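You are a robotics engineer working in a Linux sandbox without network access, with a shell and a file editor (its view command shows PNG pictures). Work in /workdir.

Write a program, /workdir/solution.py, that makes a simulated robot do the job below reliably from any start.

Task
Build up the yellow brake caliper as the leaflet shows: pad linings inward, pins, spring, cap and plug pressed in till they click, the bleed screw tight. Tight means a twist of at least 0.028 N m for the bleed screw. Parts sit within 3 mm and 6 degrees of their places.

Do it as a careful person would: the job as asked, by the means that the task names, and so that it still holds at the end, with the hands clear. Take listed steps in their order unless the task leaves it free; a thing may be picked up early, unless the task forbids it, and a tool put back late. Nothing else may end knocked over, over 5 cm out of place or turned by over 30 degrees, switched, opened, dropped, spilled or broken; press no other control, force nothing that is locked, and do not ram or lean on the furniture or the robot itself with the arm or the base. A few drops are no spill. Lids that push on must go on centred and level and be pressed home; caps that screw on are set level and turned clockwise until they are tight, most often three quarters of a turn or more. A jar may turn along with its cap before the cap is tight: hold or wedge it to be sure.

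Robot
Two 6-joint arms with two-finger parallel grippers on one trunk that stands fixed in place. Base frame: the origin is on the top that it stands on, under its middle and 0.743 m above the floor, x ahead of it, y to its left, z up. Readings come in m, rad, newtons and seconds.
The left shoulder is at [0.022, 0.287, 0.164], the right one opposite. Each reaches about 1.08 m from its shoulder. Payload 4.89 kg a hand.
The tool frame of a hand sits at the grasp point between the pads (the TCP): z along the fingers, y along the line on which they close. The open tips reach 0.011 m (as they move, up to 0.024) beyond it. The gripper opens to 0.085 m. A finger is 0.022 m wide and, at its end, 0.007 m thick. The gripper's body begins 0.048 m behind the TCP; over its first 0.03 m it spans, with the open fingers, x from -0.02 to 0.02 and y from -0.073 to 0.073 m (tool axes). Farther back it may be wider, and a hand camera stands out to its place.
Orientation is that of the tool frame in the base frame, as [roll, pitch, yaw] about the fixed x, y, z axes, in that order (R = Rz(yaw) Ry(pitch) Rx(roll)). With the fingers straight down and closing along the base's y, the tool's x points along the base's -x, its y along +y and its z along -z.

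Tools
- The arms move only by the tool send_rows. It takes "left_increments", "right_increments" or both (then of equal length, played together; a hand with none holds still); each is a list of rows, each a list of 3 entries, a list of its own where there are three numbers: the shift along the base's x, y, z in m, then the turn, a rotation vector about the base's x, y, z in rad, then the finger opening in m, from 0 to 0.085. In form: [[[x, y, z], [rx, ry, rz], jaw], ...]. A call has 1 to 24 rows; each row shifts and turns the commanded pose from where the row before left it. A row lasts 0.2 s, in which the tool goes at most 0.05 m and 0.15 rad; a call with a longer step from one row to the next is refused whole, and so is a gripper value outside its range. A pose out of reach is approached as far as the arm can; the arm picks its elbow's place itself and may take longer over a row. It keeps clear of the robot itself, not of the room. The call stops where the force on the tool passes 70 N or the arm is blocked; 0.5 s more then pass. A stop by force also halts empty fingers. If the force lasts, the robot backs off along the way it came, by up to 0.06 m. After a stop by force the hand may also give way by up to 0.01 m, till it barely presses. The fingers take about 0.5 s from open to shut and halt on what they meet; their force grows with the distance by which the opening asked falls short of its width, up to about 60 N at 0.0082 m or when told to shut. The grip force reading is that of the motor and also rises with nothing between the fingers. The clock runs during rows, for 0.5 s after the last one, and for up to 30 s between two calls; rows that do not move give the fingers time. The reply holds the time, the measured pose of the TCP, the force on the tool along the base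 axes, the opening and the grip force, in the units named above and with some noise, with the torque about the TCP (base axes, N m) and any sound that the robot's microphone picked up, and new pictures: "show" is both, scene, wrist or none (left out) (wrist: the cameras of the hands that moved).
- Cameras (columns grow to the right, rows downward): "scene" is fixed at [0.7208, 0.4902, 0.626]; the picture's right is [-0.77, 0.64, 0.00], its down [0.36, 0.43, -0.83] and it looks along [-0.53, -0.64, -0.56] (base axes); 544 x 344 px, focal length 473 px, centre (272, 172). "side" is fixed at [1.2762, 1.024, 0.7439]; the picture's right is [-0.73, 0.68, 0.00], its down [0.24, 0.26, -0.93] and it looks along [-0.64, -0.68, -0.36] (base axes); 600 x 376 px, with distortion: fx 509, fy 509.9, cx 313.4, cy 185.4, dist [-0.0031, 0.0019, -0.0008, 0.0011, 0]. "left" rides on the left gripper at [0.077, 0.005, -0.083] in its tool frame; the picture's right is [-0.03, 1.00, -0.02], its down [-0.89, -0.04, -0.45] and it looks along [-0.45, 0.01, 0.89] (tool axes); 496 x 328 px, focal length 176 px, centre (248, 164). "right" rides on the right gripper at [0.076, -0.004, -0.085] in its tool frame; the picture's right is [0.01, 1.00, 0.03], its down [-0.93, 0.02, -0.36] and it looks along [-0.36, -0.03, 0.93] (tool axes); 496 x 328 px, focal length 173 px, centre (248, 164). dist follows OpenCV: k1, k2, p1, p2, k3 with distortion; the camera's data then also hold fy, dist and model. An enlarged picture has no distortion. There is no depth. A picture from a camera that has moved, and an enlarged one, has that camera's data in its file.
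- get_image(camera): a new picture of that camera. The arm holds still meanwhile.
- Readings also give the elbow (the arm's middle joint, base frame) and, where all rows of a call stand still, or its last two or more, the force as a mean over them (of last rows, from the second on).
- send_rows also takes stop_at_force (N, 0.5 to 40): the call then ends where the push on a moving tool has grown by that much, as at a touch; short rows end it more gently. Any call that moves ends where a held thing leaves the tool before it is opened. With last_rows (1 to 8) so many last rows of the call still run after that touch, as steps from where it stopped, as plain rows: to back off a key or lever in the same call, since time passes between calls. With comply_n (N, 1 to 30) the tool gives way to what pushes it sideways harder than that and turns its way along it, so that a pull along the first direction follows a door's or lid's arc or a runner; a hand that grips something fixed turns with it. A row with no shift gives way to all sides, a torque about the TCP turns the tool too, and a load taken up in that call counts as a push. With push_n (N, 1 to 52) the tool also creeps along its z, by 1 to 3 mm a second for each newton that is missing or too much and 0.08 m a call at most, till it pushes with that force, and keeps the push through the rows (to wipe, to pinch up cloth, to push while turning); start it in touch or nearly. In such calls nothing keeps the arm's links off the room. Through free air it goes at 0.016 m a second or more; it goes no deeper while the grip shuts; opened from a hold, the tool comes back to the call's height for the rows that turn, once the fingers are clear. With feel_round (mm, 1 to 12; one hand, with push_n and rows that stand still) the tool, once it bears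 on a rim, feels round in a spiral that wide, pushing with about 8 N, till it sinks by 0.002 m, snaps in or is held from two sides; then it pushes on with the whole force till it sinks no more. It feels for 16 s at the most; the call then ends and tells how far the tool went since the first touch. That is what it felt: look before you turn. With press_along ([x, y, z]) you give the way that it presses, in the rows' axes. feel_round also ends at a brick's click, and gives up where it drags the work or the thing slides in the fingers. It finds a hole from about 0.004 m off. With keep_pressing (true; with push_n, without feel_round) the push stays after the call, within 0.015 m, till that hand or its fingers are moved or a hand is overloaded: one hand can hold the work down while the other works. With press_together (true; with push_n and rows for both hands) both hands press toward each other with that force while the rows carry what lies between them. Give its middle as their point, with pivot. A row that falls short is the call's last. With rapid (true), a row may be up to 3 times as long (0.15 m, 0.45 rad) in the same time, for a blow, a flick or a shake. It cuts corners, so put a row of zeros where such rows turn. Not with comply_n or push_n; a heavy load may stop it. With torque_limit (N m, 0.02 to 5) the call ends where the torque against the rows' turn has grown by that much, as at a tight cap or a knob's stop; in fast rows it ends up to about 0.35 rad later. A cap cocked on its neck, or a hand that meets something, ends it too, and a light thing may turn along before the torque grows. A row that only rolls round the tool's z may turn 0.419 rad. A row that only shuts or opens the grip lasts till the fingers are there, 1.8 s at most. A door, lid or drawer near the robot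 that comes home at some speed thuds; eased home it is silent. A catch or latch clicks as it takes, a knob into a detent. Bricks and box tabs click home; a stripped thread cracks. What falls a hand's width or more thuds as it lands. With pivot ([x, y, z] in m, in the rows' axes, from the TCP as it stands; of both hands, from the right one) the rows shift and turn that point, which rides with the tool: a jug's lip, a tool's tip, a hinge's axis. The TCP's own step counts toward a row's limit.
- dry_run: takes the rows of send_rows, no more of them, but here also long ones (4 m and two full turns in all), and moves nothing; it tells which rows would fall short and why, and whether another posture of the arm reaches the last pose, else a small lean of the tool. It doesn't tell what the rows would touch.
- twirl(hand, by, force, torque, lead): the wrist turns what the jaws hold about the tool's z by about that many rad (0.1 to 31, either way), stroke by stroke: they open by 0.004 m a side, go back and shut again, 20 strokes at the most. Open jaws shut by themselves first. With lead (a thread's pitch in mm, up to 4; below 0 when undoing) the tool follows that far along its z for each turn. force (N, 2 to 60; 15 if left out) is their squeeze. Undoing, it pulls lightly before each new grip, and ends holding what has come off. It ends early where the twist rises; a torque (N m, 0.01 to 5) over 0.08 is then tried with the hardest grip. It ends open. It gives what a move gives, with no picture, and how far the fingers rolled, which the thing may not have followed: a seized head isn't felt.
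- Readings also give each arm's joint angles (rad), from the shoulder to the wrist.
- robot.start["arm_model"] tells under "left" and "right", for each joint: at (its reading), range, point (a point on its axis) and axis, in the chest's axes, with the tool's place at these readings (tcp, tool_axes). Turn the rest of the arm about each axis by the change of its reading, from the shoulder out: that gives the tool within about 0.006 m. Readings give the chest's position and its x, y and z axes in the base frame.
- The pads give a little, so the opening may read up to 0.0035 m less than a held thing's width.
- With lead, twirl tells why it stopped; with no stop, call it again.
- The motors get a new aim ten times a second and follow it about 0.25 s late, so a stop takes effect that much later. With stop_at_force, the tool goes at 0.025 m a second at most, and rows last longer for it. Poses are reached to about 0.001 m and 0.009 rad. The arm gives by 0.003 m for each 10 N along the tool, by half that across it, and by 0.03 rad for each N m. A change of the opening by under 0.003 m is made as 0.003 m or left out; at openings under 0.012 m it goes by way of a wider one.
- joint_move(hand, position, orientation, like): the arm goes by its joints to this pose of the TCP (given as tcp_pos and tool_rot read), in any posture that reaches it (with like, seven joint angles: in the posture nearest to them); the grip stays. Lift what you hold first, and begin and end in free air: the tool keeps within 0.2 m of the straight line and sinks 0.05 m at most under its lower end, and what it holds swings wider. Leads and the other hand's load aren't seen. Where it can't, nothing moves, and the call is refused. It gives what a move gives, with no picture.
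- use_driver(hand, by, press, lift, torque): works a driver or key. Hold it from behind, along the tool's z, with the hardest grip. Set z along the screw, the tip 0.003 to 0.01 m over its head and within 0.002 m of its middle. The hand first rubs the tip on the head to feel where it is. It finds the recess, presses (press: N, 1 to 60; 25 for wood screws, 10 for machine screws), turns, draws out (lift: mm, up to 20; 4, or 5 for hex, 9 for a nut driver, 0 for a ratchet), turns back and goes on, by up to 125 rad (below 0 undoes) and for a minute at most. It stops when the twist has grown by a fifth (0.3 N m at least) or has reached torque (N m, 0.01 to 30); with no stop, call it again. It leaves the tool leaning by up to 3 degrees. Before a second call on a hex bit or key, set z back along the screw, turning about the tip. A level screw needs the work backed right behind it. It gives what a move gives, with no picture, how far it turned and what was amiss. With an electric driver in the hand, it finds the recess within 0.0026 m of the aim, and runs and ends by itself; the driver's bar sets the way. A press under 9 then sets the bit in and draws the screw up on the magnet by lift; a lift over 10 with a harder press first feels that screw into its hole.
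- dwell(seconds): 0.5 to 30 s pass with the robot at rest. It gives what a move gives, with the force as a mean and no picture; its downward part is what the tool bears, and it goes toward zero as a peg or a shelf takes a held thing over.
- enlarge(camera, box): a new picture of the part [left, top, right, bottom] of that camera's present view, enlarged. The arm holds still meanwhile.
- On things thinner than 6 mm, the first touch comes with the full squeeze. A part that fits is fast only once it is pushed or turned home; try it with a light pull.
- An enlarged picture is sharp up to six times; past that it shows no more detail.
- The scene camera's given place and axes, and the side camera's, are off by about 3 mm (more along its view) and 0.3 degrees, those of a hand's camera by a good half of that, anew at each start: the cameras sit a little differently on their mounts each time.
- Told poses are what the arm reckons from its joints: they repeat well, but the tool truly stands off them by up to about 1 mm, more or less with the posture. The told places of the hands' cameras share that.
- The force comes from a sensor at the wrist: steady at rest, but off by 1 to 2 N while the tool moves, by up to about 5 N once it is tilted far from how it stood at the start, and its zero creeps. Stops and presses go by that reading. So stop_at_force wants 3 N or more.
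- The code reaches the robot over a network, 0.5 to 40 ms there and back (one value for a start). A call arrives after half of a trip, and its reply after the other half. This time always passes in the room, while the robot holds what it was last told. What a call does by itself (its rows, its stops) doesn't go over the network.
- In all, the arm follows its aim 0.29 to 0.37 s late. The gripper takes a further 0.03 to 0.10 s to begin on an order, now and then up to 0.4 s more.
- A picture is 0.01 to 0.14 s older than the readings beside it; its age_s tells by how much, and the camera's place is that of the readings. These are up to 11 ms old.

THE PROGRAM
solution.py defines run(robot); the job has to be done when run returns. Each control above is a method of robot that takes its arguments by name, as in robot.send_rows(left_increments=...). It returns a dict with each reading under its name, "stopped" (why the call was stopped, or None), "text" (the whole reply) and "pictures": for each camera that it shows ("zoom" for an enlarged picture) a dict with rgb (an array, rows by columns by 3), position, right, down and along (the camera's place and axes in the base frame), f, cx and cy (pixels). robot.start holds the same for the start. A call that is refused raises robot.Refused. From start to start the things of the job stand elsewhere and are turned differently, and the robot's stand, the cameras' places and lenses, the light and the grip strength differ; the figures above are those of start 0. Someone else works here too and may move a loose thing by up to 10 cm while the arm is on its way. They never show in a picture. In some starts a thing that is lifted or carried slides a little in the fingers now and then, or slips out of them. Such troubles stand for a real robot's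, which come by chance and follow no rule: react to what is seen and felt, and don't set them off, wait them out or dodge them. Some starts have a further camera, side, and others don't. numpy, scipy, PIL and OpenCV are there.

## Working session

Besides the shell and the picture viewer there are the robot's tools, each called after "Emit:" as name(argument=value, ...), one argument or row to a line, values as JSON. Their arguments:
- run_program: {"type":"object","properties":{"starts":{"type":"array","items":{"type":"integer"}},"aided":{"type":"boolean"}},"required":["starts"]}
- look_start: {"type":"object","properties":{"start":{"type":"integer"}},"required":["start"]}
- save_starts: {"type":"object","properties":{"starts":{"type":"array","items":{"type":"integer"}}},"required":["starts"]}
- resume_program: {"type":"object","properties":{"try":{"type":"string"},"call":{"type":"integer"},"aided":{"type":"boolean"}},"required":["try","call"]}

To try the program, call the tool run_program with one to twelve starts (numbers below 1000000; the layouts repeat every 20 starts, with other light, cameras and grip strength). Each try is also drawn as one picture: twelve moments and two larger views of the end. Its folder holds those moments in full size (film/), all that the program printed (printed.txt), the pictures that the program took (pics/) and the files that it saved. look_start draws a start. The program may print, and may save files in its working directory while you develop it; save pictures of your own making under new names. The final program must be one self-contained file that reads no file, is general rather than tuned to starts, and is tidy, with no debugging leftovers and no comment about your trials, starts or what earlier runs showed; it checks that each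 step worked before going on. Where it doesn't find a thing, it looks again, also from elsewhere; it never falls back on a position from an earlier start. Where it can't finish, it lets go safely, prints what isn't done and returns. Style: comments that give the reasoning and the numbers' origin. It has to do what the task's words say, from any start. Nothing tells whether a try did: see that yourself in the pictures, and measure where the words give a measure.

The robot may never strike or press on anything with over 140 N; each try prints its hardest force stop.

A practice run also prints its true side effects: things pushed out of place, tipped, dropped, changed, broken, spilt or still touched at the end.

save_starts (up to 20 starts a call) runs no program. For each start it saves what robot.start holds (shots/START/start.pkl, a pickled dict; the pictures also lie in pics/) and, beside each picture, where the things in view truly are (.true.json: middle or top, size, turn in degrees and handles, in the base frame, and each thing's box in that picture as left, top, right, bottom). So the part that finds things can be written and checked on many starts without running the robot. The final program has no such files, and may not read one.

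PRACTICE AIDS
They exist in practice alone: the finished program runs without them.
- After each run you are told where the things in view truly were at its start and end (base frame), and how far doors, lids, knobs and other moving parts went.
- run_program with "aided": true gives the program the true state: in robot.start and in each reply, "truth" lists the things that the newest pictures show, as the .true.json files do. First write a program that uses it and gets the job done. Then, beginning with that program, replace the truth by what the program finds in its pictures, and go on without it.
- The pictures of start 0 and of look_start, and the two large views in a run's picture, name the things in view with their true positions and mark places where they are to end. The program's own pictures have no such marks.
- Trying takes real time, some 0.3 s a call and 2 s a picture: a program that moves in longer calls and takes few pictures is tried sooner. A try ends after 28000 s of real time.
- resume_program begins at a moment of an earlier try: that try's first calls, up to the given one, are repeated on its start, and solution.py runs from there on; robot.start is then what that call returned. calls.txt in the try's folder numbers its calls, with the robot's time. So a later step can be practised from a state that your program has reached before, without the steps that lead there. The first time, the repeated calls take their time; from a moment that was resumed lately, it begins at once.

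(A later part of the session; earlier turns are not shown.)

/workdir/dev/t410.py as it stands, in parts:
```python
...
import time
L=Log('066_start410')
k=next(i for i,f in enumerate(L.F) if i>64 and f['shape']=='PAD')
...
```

```bash
cd /workdir && awk '{print} /PRINT/{exit}' runs/067_start410/trace.txt | grep " PAD " | grep -v lambda | tail -12 | cut -c1-160; awk '{print} /PRINT/{exit}' runs/067_start410/trace.txt | grep "lambda> PAD " | sed 's/.* m0/m0 &/' | awk '{for(i=1;i<=NF;i++) if($i ~ /^m0\./) print $i,$0}' | sort -r | head -3 | cut -c1-170; sed -n 171,204p src/f_search.py; sed -n 131,154p src/k_survey.py
```

```text
 123.5  fit#54 match_among PAD [198.6, -191.9, 63.0] [-0.0, 0.0, -83.7] s0.982 d[-0.7, 0.3, -0.0] m0.25 n386 ['le25']
 123.5  fit#55 match_among PAD [207.9, -154.4, 63.0] [0.0, 0.0, -80.6] s0.982 d[0.0, 0.1, -0.0] m0.21 n375 ['le25']
 123.5  fit#56 match_among PAD [196.9, -186.8, 63.0] [-0.0, -0.0, 92.5] s0.982 d[0.4, -0.7, 0.0] m0.23 n510 ['le25']
 123.5  fit#57 match_among PAD [168.5, -189.3, -4.8] [-90.0, -0.0, 96.0] s0.982 d[-0.0, 0.2, 0.2] m0.84 n408 ['le25']
 123.5  fit#58 match_among PAD [168.5, -189.4, -4.8] [-90.0, -0.0, 96.0] s0.982 d[-0.6, 3.8, 0.2] m0.83 n408 ['le25']
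 123.5  fit#59 match_among PAD [187.8, -152.5, -4.9] [-90.0, 0.0, 12.2] s0.982 d[0.4, 1.2, -0.0] m0.27 n457 ['le25']
 123.5  fit#60 match_among PAD [239.1, -181.9, -4.9] [-90.0, -0.0, -83.8] s0.982 d[0.7, 0.3, 0.1] m0.39 n418 ['le25']
 123.5  fit#61 match_among PAD [199.1, -151.2, 4.5] [90.0, 0.0, -173.7] s0.982 d[0.8, 2.5, 0.0] m0.42 n221 ['le25']
 123.5  fit#62 match_among PAD [209.3, -221.1, 4.4] [90.0, 0.0, 7.3] s0.982 d[-3.6, 1.4, -0.0] m0.47 n216 ['le25']
 123.5  fit#63 match_among PAD [239.8, -184.7, 4.5] [90.0, -0.0, 91.6] s0.982 d[-1.0, 1.2, 0.0] m0.39 n221 ['le25']
 123.5  fit#64 match_among PAD [169.7, -189.7, 4.4] [90.0, 0.0, -83.8] s0.982 d[-1.0, -0.1, -0.0] m0.65 n222 ['le25']
 155.9  fit#112 as_fallen PAD [168.2, -189.4, -4.4] [-90.0, 0.1, 96.0] s0.982 d[-0.3, -0.1, 0.3] m0.84 n998 ['le26', 'le31']
m0.84 m0  155.9  fit#86 <lambda> PAD [168.2, -189.4, -4.2] [-89.6, 0.7, 96.0] s0.982 d[-0.3, -0.5, -4.5] m0.84 n1052 ['le26', 'le31']
m0.83 m0  155.9  fit#89 <lambda> PAD [168.2, -189.4, -4.2] [-89.7, 0.7, 96.0] s0.982 d[-0.4, 0.7, -4.3] m0.83 n1052 ['le26', 'le31']
m0.83 m0  155.9  fit#88 <lambda> PAD [168.2, -189.4, -4.3] [-89.9, 0.7, 96.0] s0.982 d[-0.2, -0.6, 3.4] m0.83 n1052 ['le26', 'le31']
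def face_points(shape, pose, shot, others):
    """Some points of a shape's coloured patch that nothing else hides."""
    skin = shape.patch.skin
    points = pose.out(0.85 * skin[np.linspace(0, len(skin) - 1, 24).astype(int)] + 0.15 * shape.patch.middle)
    return points[shot.shows(points, others)]


def tint(body, shot, colour, others):
    """The share of a body that has this colour in the shot."""
    points = face_points(body.shape, body.pose_in(shot), shot, others)
    return sample(colour_field(shot, colour), shot.project(points)).sum() / max(len(points), 4)


def wrong_face(pad, shot):
    """Whether a pad that is seen face on shows the other face, which has the same outline. The lining
    is three times as bright as the bare plate above it."""
    facing = unit(pad.pose.into(shot.pose.p) - PAD.middle)[1]
    patches = (pad.pose.out(MM * box(range(-14, 15, 4), [0], zs)) for zs in (range(-58, -41, 4), range(-14, -3, 2)))
    lower, upper = (np.median(sample(shot.smooth(0.7)[0], shot.project(patch))) for patch in patches)
    return abs(facing) > 0.8 and (lower > 1.7 * upper) == (facing > 0)


def plainness(body, shot, grounds, others):
    """How surely (0..1) a matched body is the real thing: its edges are found, it is not mostly
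    hidden, and the colour of what it is meant to lie on shows around it."""
    shown = len(outline(body, shot, others)[0]) / max(len(outline(body, shot)[0]), 1)
    rim = cv2.convexHull(shot.project(body.pose.out(body.shape.corners)).astype(np.float32))[:, 0]
    margin = 5 * MM * shot.scale(body.pose.p)
    around = np.vstack([np.linspace(a, b, 1 + int(norm(b - a))) + margin * unit(b - a)[::-1] * (-1, 1)
                        for a, b in zip(rim, np.roll(rim, 1, 0))])
    on_ground = sum(sample(colour_field(shot, ground), around).mean() for ground in grounds)
    return body.match * min(1, shown / 0.7) * min(1, 0.6 + 0.5 * on_ground)


    def best_of(self, part, poses, reach, shots):
        """The best match for a part so far round some poses."""
        others, doubts = self.bench.others(part), doubt(3 * MM, 0.4 * MM, 0.003, 0.1)
        body = match_among(part.shape, poses, shots, reach, doubts, others, part.colour)
        if body.pose:
            body.match *= self.colour_weight(part, body, shots)
        return body

    def colour_weight(self, part, body, shots):
        """A match for a part counts for half where its colour does not show."""
        if not part.colour:
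            return 1
        if part.shape is PAD and part.traces and any(wrong_face(body, shot) for shot in shots):
            return 0.5
        return min(1, 0.5 + 1.7 * max(tint(body, shot, part.colour, self.bench.others(part)) for shot in shots))

    def confirm(self, part, shots):
        """Whether a part still lies where it was seen, give or take a few mm; measures it anew."""
        poses = spun(part.pose, (-20, 0, 20) if part.shape is SCREW else (0,))
        body = max((self.best_of(part, poses, reach, shots) for reach in (0, 5 * MM)), key=lambda body: body.match)
        if body.match >= LIKELY:
            part.pose = body.pose
        return body.match >= LIKELY
```

```bash
cd /workdir/dev && sed -e "s/L=Log('066_start410')/L=Log('067_start410')/; s/^k=next.*/k=112/; s/^print(part.pose.p.*/part.pose=b.pose; print(part.name, part.pose.p)/" t410.py > t410b.py && python t410b.py
```

```text
back pad [('', [138.0, -49.0, -6.0]), ('', [-193.0, 70.0, -7.0]), ('', [199.0, 164.0, -6.0]), ('', [124.0, -257.0, -6.0]), ('front pad', [115.0, -49.0, 95.0])] -0.006147149160868308
back pad [ 0.1682 -0.1894 -0.0044]
left [(43, 72, inf, 0.84, 1.0), (44, 72, inf, 0.32, 1.0), (46, 72, inf, 0.9, 1.0), (47, 72, inf, 1.0, 1.0), (48, 72, inf, 0.9, 1.0), (49, 72, inf, 0.55, 1.0), (50, 72, inf, 0.26, 1.0), (52, 72, inf, 1.0, 1.0), (53, 72, inf, 0.98, 1.0), (54, 72, inf, 1.0, 1.0), (55, 72, inf, 0.27, 1.0), (58, 72, inf, 1.0, 1.0), (59, 72, inf, 0.97, 1.0), (60, 72, inf, 1.0, 1.0), (61, 72, inf, 0.02, 1.0), (64, 72, inf, 1.0, 1.0), (65, 72, inf, 0.95, 1.0), (66, 72, inf, 1.0, 1.0)]
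right [(43, 72, inf, 0.84, 1.0), (44, 72, inf, 0.32, 1.0), (47, 72, inf, 1.0, 1.0), (49, 72, inf, 0.55, 1.0), (50, 72, inf, 0.26, 1.0), (53, 72, inf, 1.0, 1.0), (55, 72, inf, 0.27, 1.0), (59, 72, inf, 1.0, 1.0), (61, 72, inf, 0.02, 1.0), (65, 72, inf, 1.0, 1.0)]
[[0.03, 0.132, -0.006], [-0.036, -0.162, -0.006], [0.246, -0.348, -0.006], [-0.126, -0.282, -0.006], [0.24, 0.36, -0.006]]
[ 0.03  0.13 -0.01] .S .S .S .S .S .S .S .S L. L. L. L. L. L. LS LS .. .. .. .. .. .. .. .. 9
[-0.04 -0.16 -0.01] .S .S .S .S .S .S .S .S L. L. L. L. L. LS LS LS .. .. .. .. .. .. .. .. 8
[ 0.25 -0.35 -0.01] .S .S .S .S .S .S .S .S LS L. L. L. L. LS LS LS .. .. .. .. .. .. .. .. 8
[-0.13 -0.28 -0.01] .S .S .S .S .S .S .S .S L. L. L. L. L. L. .S .S .. .. .. .. .. .. .. .. 7
[ 0.24  0.36 -0.01] .S .S .S .S .S .S .S .S L. L. L. L. LS LS LS LS .. .. .. .. .. .. .. .. 8
```

```bash
cd /workdir && ls && wc -l src/*.py && cat mk.sh && cat dev/t410b.py && cat dev/res1.py
```

```text
__pycache__
data
dev
mk.sh
mont.py
par.sh
pics
runs
shots
solution.py
src
src_bak10
src_bak11
src_bak12
start0
v
   113 src/a_head.py
   113 src/b_shape.py
   158 src/c_models.py
   101 src/d_arm.py
   238 src/e_vision.py
   274 src/f_search.py
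   144 src/g_rig.py
    91 src/h_room.py
   132 src/i_bench.py
   265 src/j_parts.py
   334 src/k_survey.py
   413 src/l_job.py
  2376 total
#!/bin/bash
# mk.sh [extra dev files]: builds solution.py from src (plus the extras)
cd /workdir; cat src/*.py > solution.py
for f in "$@"; do echo >> solution.py; cat dev/$f >> solution.py; done
python -m py_compile solution.py && wc -l solution.py
from lib import *
import time
L=Log('067_start410')
k=112
J,part,b=job_at(L,k)
print(part.name,[(getattr(t,'name',''),(t.pose.p*1000).round().tolist()) for t in J.bench.things if t.pose], J.bench.height)
for rest in RESTS[PAD][1:]:
  for yaw in (96,276):
    p=upright(A([0.203,-0.185,J.bench.height]),yaw*DEG,J.bench.size)@rest
    if p.R[2,1]<-0.9 and p.R[0,2]<0: part.pose=p
part.pose=b.pose; print(part.name, part.pose.p)
for hand in HANDS:
    room=J.bench.room(hand,but=part,alone=True)
    ok=[]
    for i,g in enumerate(part.kind.grips):
        t=tool_at(part.pose,g)
        r=min(room.around(Posture(hand,q),opening(g),ROOM_AT_WORK) for q in (t,hovering(t))); j=room.for_jaws(t,opening(g),g.width)
        if min(r,j)>0: ok.append((i,round(g.width*1000),g.short,round(float(r),2),round(float(j),2)))
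    print(hand,ok)
C=J.survey.clearings(); print([c.round(3).tolist() for c in C])
laid=Part(part.name,part.kind,part.seat)
for c in C:
  t=time.time(); row=[]
  for laid.pose in resting_poses(part,[c]):
    plan=best_plan(part,plans_to_lay_down(part,laid.pose),J.bench,False)
    seat=best_plan(laid,plans_to_seat(laid,J.caliper),J.bench,False)
    row.append(('L' if plan else '.')+('S' if seat else '.'))
  print(c.round(2),' '.join(row),round(time.time()-t))
_run2=run
def run(robot):
    pics={}
    for c in ('scene','left','right'):
        pics[c]=robot.get_image(camera=c)['pictures'][c]
    robot.start['pictures']=pics
    _run2(robot)
def _build(self):
    self.survey.look_around()
    p=self.parts[0]; p.pose=self.caliper.pose@p.seat; self.done.append(p)
    self.parts[1].lose(np.array([0.18,-0.2,0.05]))
    for part in self.parts[1:2]:
        self.install(part); self.done.append(part)
Job.build=_build
```

```bash
cd /workdir && sed -n 1,420p src/l_job.py
```

```text
# ---------------------------------------------------------------------------------------------
# The job
# ---------------------------------------------------------------------------------------------

# Forces in N: a touch; more than a pin's sliding takes (4 to 11); more than any catch takes (49).
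TOUCH, SNAG, FIRMEST = 7.0, 13.0, 55.0
PITCH, TWIST = 1.0 * MM, 0.085  # the screw's thread, and three times the N m that count as tight
ATTEMPTS, DEAD_ENDS = 15, 3  # for one part; a pin that is fed in hand over hand takes several grips


class Job:
    def __init__(self, robot):
        # In the leaflet's order. The linings face the disc, the pins enter at the washers, and the
        # caliper's plate names its +x boss BLEED and the other one INLET.
        self.parts = [
            Part("back pad", PAD_KIND, at(0, 23.3, 103.3)),
            Part("front pad", PAD_KIND, at(0, -23.3, 103.3, 180)),
            Part("first pin", PIN_KIND, at(-PIN_X, WASHER_Y, PIN_Z, 90)),
            Part("second pin", PIN_KIND, at(PIN_X, WASHER_Y, PIN_Z, 90)),
            Part("spring", SPRING_KIND, at(0, 0, 91.8)),
            Part("bleed screw", SCREW_KIND, at(BOSS_X, BOSS_Y, 121.5)),
            Part("inlet plug", PLUG_KIND, at(-BOSS_X, BOSS_Y, 114.5)),
            Part("dust cap", CAP_KIND, at(BOSS_X, BOSS_Y, 124.2))]
        self.rig = Rig(robot)
        self.bench = Bench(self.rig)
        self.survey = Survey(self.bench, self.parts)
        self.caliper = self.survey.caliper
        self.done = []

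    def build(self):
        self.survey.look_around()
        for part in self.parts:
            self.install(part)
            self.done.append(part)

    def install(self, part):
        """Takes a part to its seat. Whatever goes wrong, it lets go, looks, and starts from there."""
        dead_ends = 0
        for _ in range(ATTEMPTS):
            try:
                if not part.pose:
                    self.survey.find(part)
                    if part.shape is CAP and not is_begun(part, part.pose, self.caliper):
                        self.survey.tell_ends(part)
                if self.attempt(part):
                    return
            except MISHAPS as trouble:
                print(f"{part.name}: {trouble}")
                if part.pose and not isinstance(trouble, (OutOfReach, Misjudged)):
                    part.lose(part.pose.p)
                dead_ends += isinstance(trouble, DeadEnd)
                if dead_ends == DEAD_ENDS:
                    break
        raise Trouble(f"the {part.name} could not be put in")

    def attempt(self, part):
        """One grip on a part, from taking it to letting go. Returns whether it is in."""
        begun, origin = is_begun(part, part.pose, self.caliper), part.pose
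        plan = self.choose_plan(part, begun)
        try:
            self.survey.calibrate(plan.hand)
            self.take(part, plan, begun)
            if plan.rest:
                self.lift(plan.hand)
                self.put_away(part, plan, plan.rest)
                return False
            if begun:
                self.straighten(part, plan)
            if not (self.slide(part, plan) if begun else self.carry_in(part, plan)):
                raise Trouble("it snags on its way in")
            if part.shape is SCREW and not plan.grip.short:
                self.tighten(part, plan)
            elif part.kind.clicks and self.holds(part, plan):
                furthest = plan.grip.short + 2 * MM if plan.grip.short else -2.5 * MM
                self.press(part, plan.hand, self.holding(part, plan, furthest))
        except MISHAPS as trouble:
            part.failures.append(plan)
            part.barred += [plan] * isinstance(trouble, OutOfReach)
            # A pin that hangs askew would miss its cradle and fall among the posts: it goes on the open bench.
            places = self.survey.clearings()[:3] if part.shape is PIN and isinstance(trouble, Askew) else []
            self.put_away(part, plan, *(Pose(place + 8 * MM * Z, origin.R, origin.s) for place in places), origin)
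            raise
        self.let_go(part, plan)
        return self.is_seated(part, plan)

    def choose_plan(self, part, begun):
        """Straight to the seat if that can be done; else the part is first laid down where it can."""
        def to_seat(part):
            return best_plan(part, plans_to_seat(part, self.caliper), self.bench, begun)

        plan, laid = to_seat(part), Part(part.name, part.kind, part.seat)
        if plan:
            return plan
        for laid.pose in [] if begun else resting_poses(part, self.survey.clearings()):
            plan = best_plan(part, plans_to_lay_down(part, laid.pose), self.bench, begun)
            if plan and to_seat(laid):
                return plan
        raise DeadEnd("neither hand has room to take it")

    def take(self, part, plan, begun):
        """Grips a part, after a last look at it from just above."""
        rig, hand, grip = self.rig, plan.hand, plan.grip
        self.bench.make_way(hand, plan.tools)
        rig.jaws[hand] = opening(grip)
        self.bench.travel(hand, hovering(tool_at(part.pose, grip)))
        if not begun:
            shots = rig.close_ups([hand], part.pose.out(part.shape.skin), 8 * MM)
            if not shots or not self.survey.confirm(part, shots):
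                raise Trouble("it is no longer where it was seen")
        tool = tool_at(part.pose, grip)
        if not rig.reaches(hand, [tool]):
            raise OutOfReach(f"the {hand} hand cannot get down to it this way")
        rig.settle(hand, tool @ Pose(-0.025 * Z), within=1.5 * MM)
        stopped = rig.move(hand, tool, stop_at_force=TOUCH)
        if not stopped:
            rig.settle(hand, tool, within=0.7 * MM)
        if stopped or not self.shut_on(part, plan):
            felt = rig.gap(hand)
            rig.grip(hand, opening(grip))
            rig.move(hand, hovering(tool))
            if begun and part.shape is PIN and not stopped and felt > grip.width + 2 * MM:
                part.pose = part.pose @ Pose(10 * MM * X)
                raise Misjudged("the fingers met its head for its shank, so it is further in")
            raise Trouble("the fingers met something on their way down" if stopped else "the fingers missed it")
        # The fingers centre it between them.
        held, meant = rig.tool(hand).inverse() @ part.pose, tool.inverse() @ part.pose
        part.pose, part.hand = held.shifted((meant.p - held.p) * Y), hand
        part.fast &= abs(self.to_go(part, plan)) < 3 * MM

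    def shut_on(self, part, plan):
        """Shuts the fingers on a part; returns whether they hold it. If it is thick enough for that,
        they meet it lightly first: on the top of a round thing, the full squeeze would wedge them."""
        light, full = plan.grip.width * self.bench.size - 3.5 * MM, max(0, plan.grip.width - part.kind.squeeze)
        for jaw in (light, full) if light > full + 4 * MM else (full,):
            self.rig.grip(plan.hand, jaw)
            if not self.holds(part, plan):
                return False
        return True

    def holds(self, part, plan):
        """Whether the fingers' opening is that of the part. The cap flattens, so there the motor's
        force tells: 10 N or more with it, next to none without, as the jaws are not told to shut."""
        width, gap = plan.grip.width * self.bench.size, self.rig.gap(plan.hand)
        flattened = part.shape is CAP and self.rig.readings[f"{plan.hand}_gripper_force"] > 5
        return (flattened or gap > width - 2.5 * MM) and gap < width + 2 * MM

    def by_shank(self, part, plan):
        """Whether the fingers have slid off a pin's head and now hold it by its shank."""
        return part.shape is PIN and 3 * MM < self.rig.gap(plan.hand) <= plan.grip.width * self.bench.size - 2.5 * MM

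    def holding(self, part, plan, back, up=0.0):
        """The tool's pose that has the held part so far before its seat, and so far over its way."""
        tool = on_way(part, plan.seat, self.caliper, back) @ part.pose.inverse()
        return Pose(tool.p + up * Z, tool.R)

    def lift(self, hand):
        """Draws a part straight up out of its holder."""
        stopped = self.rig.shift(hand, 0.035 * Z, pace=0.008)
        if stopped:
            raise Trouble(stopped)

    def carry_in(self, part, plan):
        """Lifts a part, carries it over, sees how it sits in the fingers, lines it up and slides it in."""
        rig, hand, kind, gripped = self.rig, plan.hand, part.kind, part.pose
        self.lift(hand)
        self.bench.travel(hand, self.holding(part, plan, kind.stroke + STAND_OFF, 2 * OVER_SEAT))
        # If it misses, it may stick out further than it seemed to: each try sets out further back.
        # It may also have slid unseen, or only seemed to: the tries differ in what they believe.
        for further, lead in ((0, 0.15), (4 * MM, 0.05), (8 * MM, 0.3)):
            start = kind.stroke + STAND_OFF + further
            rig.move(hand, self.holding(part, plan, start, OVER_SEAT), stop_at_force=TOUCH)
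            skin = (rig.tool(hand) @ part.pose).out(part.shape.skin)
            shots = self.survey.close_look(hand, np.vstack([skin, skin - OVER_SEAT * Z]))
            self.see_in_hand(part, plan, shots, gripped, lead)
            rig.settle(hand, self.holding(part, plan, start, OVER_SEAT), part.pose.out(kind.nose), 2 * MM)
            if rig.move(hand, self.holding(part, plan, start), stop_at_force=TOUCH):
                continue
            rig.settle(hand, self.holding(part, plan, start), part.pose.out(kind.nose))
            if self.slide(part, plan):
                return True
            rig.move(hand, *self.along_way(part, plan, start), pace=0.008)
        return False

    def to_go(self, part, plan):
        """How far the held part is before its seat."""
        return short_of_seat(part, self.rig.tool(plan.hand) @ part.pose, self.caliper)[0]

    def along_way(self, part, plan, back):
        """Tool poses that take the held part on along its way, or back, to so far before its seat."""
        now = self.to_go(part, plan)
        poses = [self.holding(part, plan, step) for step in np.linspace(now, back, 2 + int(abs(now - back) / (5 * MM)))]
        return [pose.shifted(self.rig.tool(plan.hand).p - poses[0].p) for pose in poses[1:]]

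    def straighten(self, part, plan):
        """Lines up a part that has tilted in its hole."""
        if self.to_go(part, plan) > 30 * MM:
            self.rig.settle(plan.hand, self.holding(part, plan, self.to_go(part, plan)))

    def see_in_hand(self, part, plan, shots, pose, lead):
        """Measures a part that was gripped at a pose. Between flat pads it can only slide, and turn
        about their normal; a pose far from the first one has to match better by the lead."""
        if not self.holds(part, plan):
            raise Trouble("it slipped out of the fingers")
        shape, others = part.shape, self.bench.others()
        if shape is CAP:
            across = pose.R[1]
            flattening = 1 - (self.rig.gap(plan.hand) + 0.5 * MM) / (plan.grip.width * pose.s)
            shape = Shape([(CAP.corners - flattening * np.outer(CAP.corners @ across, across)) / MM])
        doubts = np.array([3 * MM, 0.3 * MM, 3 * MM, 0.005, 0.05, 0.005, 0])
        best, pads = Body(shape, pose, plan.hand), Pose((finger_reach(plan.grip.width) - 7 * MM) * Z)
        # A pin is long and thin: 3 degrees take its point a breadth aside, where one of its edges still fits.
        enough, tips = (0.7, range(-27, 28, 3)) if shape is PIN else (SURE, (-20, -8, 0, 8, 20))
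        if fit(best, shots, doubts, NEAR, others, hinge=pads) < enough:
            slid = [Body(shape, pads @ at(x, 0, z, 0, tip * Y) @ pads.inverse() @ pose, plan.hand)
                    for x in (-5, 0, 5) for z in (0, 5) for tip in tips]
            rival = max(slid, key=lambda body: fit(body, shots, doubts, NEAR, others, hinge=pads))
            best = rival if rival.match > best.match + lead else best
        if best.match < 0.3:
            raise Askew("it does not show in the fingers as it should")
        part.pose = best.pose

    def slide(self, part, plan):
        """Slides a held part in till it bears on its seat, or as far as the grip allows. Where it
        snags, it feels round for the opening; a pin is pushed more firmly too, as one that enters
        aslant binds in its lug. Returns whether it got there."""
        rig, hand, kind, short = self.rig, plan.hand, part.kind, plan.grip.short
        way = self.caliper.pose.R @ kind.way
        rig.tare(hand)
        rig.clicked, snags = False, 0
        while snags < 4:
            before = self.to_go(part, plan)
            stopped = rig.move(hand, *self.along_way(part, plan, short or min(before, 0) - 2 * MM),
                               stop_at_force=SNAG + 4 * snags if part.shape is PIN else TOUCH)
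            part.fast |= rig.clicked
            if self.by_shank(part, plan):
                if self.is_threaded(hand):
                    return True  # the grip is too weak for it, so it has to be pressed on from behind
                part.pose = part.pose @ Pose((self.to_go(part, plan) - kind.stroke) * X)  # it never entered
            if not self.holds(part, plan):
                raise Askew("it slipped in the fingers")
            if part.fast or self.to_go(part, plan) < max(short + 2 * MM, kind.bears):
                ran_in = part.fast or (stopped and not short and not snags)
                return bool(part.shape is not PIN or ran_in or self.is_threaded(hand))
            if before - self.to_go(part, plan) < 1.5 * MM:
                if self.fingers_meet(plan.hand, way) and is_begun(part, rig.tool(hand) @ part.pose, self.caliper):
                    return True
                snags += 1
                if 1 < snags < 4:
                    rig.stay(hand, 4, push_n=SNAG, feel_round=4, press_along=way.tolist())
                    rig.ease(hand)
                    if short_of_seat(part, rig.tool(hand) @ part.pose, self.caliper)[1] > 7 * MM:
                        break
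        return False

    def is_threaded(self, hand):
        """Whether a held pin is in its lug and has not ridden over it: then it resists a step aside."""
        rig = self.rig
        rig.ease(hand)
        tool, before = rig.tool(hand), rig.force(hand)
        aside = tool.R[:, 1] * np.sign(tool.R[:, 1] @ tool.p)  # away from the mast
        rig.shift(hand, 5 * MM * aside)
        resists = (before - rig.force(hand)) @ aside > 4
        rig.shift(hand, -5 * MM * aside)
        return resists

    def fingers_meet(self, hand, way):
        """Whether it is the fingers that bear on the caliper, as they do when a part has slid in them."""
        tips = gripper_shape(round(self.rig.gap(hand), 3)).patch.skin
        return CALIPER.clearance(self.caliper.pose.into(self.rig.tool(hand).out(tips) + 2 * MM * way)) < 0.3 * MM

    def press(self, part, hand, furthest):
        """Presses harder and harder till the part clicks, the tool has got as far as it may, or the
        fingers slide off a pin's head. The arm bends aside under load, so it gives way sideways to
        keep the push straight. Returns whether it came to the firmest push."""
        rig, way, gap = self.rig, self.caliper.pose.R @ part.kind.way, self.rig.gap(hand)
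        for step in range(40):
            load, to_go = rig.load(hand), (furthest.p - rig.tool(hand).p) @ way
            if part.fast or -load @ way > FIRMEST or to_go < 0 or part.shape is PIN and rig.gap(hand) < gap - 2.5 * MM:
                break
            if step == 0 and to_go > 10 * MM:
                rig.shift(hand, (to_go - 2 * MM) * way, stop_at_force=35)
            else:
                rig.shift(hand, 2.5 * MM * way + GIVE / 3 * (load - (load @ way) * way))
            part.fast |= rig.clicked
        firm = -rig.load(hand) @ way > FIRMEST
        rig.ease(hand)
        return firm

    def thumb_home(self, part, plan):
        """Presses a part home from behind with the shut fingers, which cannot slide on it. Returns
        whether it came to the firmest push."""
        rig, hand, way = self.rig, plan.hand, self.caliper.pose.R @ part.kind.way
        seat = self.caliper.pose @ plan.seat
        tool, corners = tool_at(seat, plan.grip), gripper_shape(0).corners
        tips = tool.out(corners[corners[:, 2] > finger_reach(0) - 12 * MM])
        seated = tool.shifted(way * ((seat.out(part.shape.corners) @ way).min() - (tips @ way).max()))
        behind = seated.shifted(-way * (short_of_seat(part, part.pose, self.caliper)[0] + 4 * MM))
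        room = self.bench.room(hand, but=part)
        if min(room.around(Posture(hand, pose), 0, ROOM_AT_WORK) for pose in (behind, hovering(behind))) < 0:
            return False
        rig.jaws[hand], firm = 0, False
        rig.move(hand, hovering(behind))
        if not rig.move(hand, behind, stop_at_force=TOUCH):
            rig.settle(hand, behind, within=MM)
            rig.tare(hand)
            firm = self.press(part, hand, seated.shifted(3 * MM * way))
            rig.shift(hand, -4 * MM * way)
        rig.move(hand, hovering(rig.tool(hand)), pace=0.015)
        rig.grip(hand, opening(plan.grip))
        return firm

    def tighten(self, screw, plan):
        """Runs the screw in stroke by stroke, and tightens it till the wrist reads the twist."""
        rig, hand, shut = self.rig, plan.hand, self.rig.jaws[plan.hand]
        rig.ease(hand)
        start = rig.tool(hand)
        back = self.to_go(screw, plan)
        axis = (start @ screw.pose).out(-0.02 * Z) - start.p
        # It seats after 6 to 8 turns; the last of them is made slowly, as the arm stops late.
        for _ in range(round(10 * math.tau / STROKE)):
            pace = 0.14 if back > 1.2 * MM else 0.07
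            if rig.roll(hand, STROKE, pace, PITCH, pivot=axis.tolist(), torque_limit=TWIST):
                break
            back -= PITCH * STROKE / math.tau
            rig.grip(hand, opening(plan.grip))
            rig.roll(hand, -STROKE, 0.418)
            pose = on_way(screw, plan.seat, self.caliper, max(back, 0))
            screw.pose, axis = tool_at(pose, plan.grip).inverse() @ pose, ZERO
            rig.settle(hand, tool_at(pose, plan.grip), within=MM)
            rig.grip(hand, shut)
            if not self.holds(screw, plan):
                raise Trouble("the fingers lost its hexagon")
        else:
            raise Trouble("its thread has not taken")
        for _ in range(12):
            before = rig.tool(hand)
            if rig.roll(hand, 0.2, 0.02, torque_limit=TWIST) and norm(turn_between(before.R, rig.tool(hand).R)) < 0.03:
                break
        # A stop lets the twist fall off again, so it is built up by tiny steps and read at rest.
        for _ in range(10):
            rig.roll(hand, 0.005, 0.005)
            screw.fast = rig.twist(hand) > TWIST
            if screw.fast:
                break

    def let_go(self, part, plan):
        rig, hand = self.rig, plan.hand
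        rig.ease(hand)
        part.pose, part.hand = rig.tool(hand) @ part.pose, None
        rig.grip(hand, opening(plan.grip))
        rig.move(hand, hovering(rig.tool(hand)), pace=0.015)

    def put_away(self, part, plan, *poses):
        """Frees the hand: a part that it holds stays in its hole, or is set down at the first of some
        poses that there is a way to; with none, on what is below."""
        rig, hand = self.rig, plan.hand

        def is_carried():
            held = self.holds(part, plan) or self.by_shank(part, plan)
            return held and not is_begun(part, rig.tool(hand) @ part.pose, self.caliper)

        if not part.hand:
            return
        for tool in (pose @ part.pose.inverse() for pose in poses):
            with contextlib.suppress(Trouble):
                if is_carried():
                    self.bench.travel(hand, Pose(tool.p + 0.035 * Z, tool.R))
                    rig.settle(hand, Pose(tool.p + 0.02 * Z, tool.R))
                break
        if is_carried():
            rig.tare(hand)
            rig.shift(hand, (tool.p - rig.tool(hand).p - 2 * MM) * Z, stop_at_force=TOUCH)
        self.let_go(part, plan)
        part.lose(part.pose.out(part.shape.middle))

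    def measure(self, part, hand):
        """Measures where a part has ended up in the caliper; returns how far from its seat."""
        part.fast |= part.kind.clicks and self.rig.clicked  # a catch may take only as the fingers open
        shots = self.survey.close_look(hand, part.pose.out(part.shape.skin))
        way, likely = self.caliper.pose.R @ part.kind.way, part.pose
        if part.shape is PIN:  # its holes set it straight, and its catch draws it home
            back = 0 if part.fast else max(0, short_of_seat(part, part.pose, self.caliper)[0])
            likely = on_way(part, part.seat, self.caliper, back)
        best = self.survey.in_hole(part, shots, [likely.shifted(-more * MM * way) for more in (0, 4, 8)])
        if best.match < 0.3:
            raise Trouble("it does not show where it was let go")
        part.pose = best.pose
        return norm(self.caliper.pose.into(part.pose.out(part.shape.middle)) - part.seat.out(part.shape.middle))

    def is_seated(self, part, plan):
        """Whether a part is in its place and fast; one that the grip failed to push home is pressed
        again. One that sits right and does not yield to the firmest push has clicked unheard."""
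        off, short = self.measure(part, plan.hand), plan.grip.short
        if part.kind.clicks and not part.fast and (short and short + 8 * MM) <= off < part.kind.bears + 7 * MM:
            firm = self.thumb_home(part, plan)
            off = self.measure(part, plan.hand)
            part.fast |= firm and off < MM
        return off < 2.5 * MM and part.pose.lean < 5 * DEG and (part.fast or part.shape is PAD)

    def stand_clear(self):
        """Takes both hands up and away, the one that was at work first."""
        for hand in sorted(HANDS, key=lambda hand: hand != self.bench.busy):
            with contextlib.suppress(Trouble):
                self.bench.fold(hand)


def run(robot):
    job = Job(robot)
    try:
        job.build()
    except MISHAPS as trouble:
        print(f"Stopped: {trouble}. Not fitted:", ", ".join(part.name for part in job.parts[len(job.done):]))
    job.stand_clear()
```

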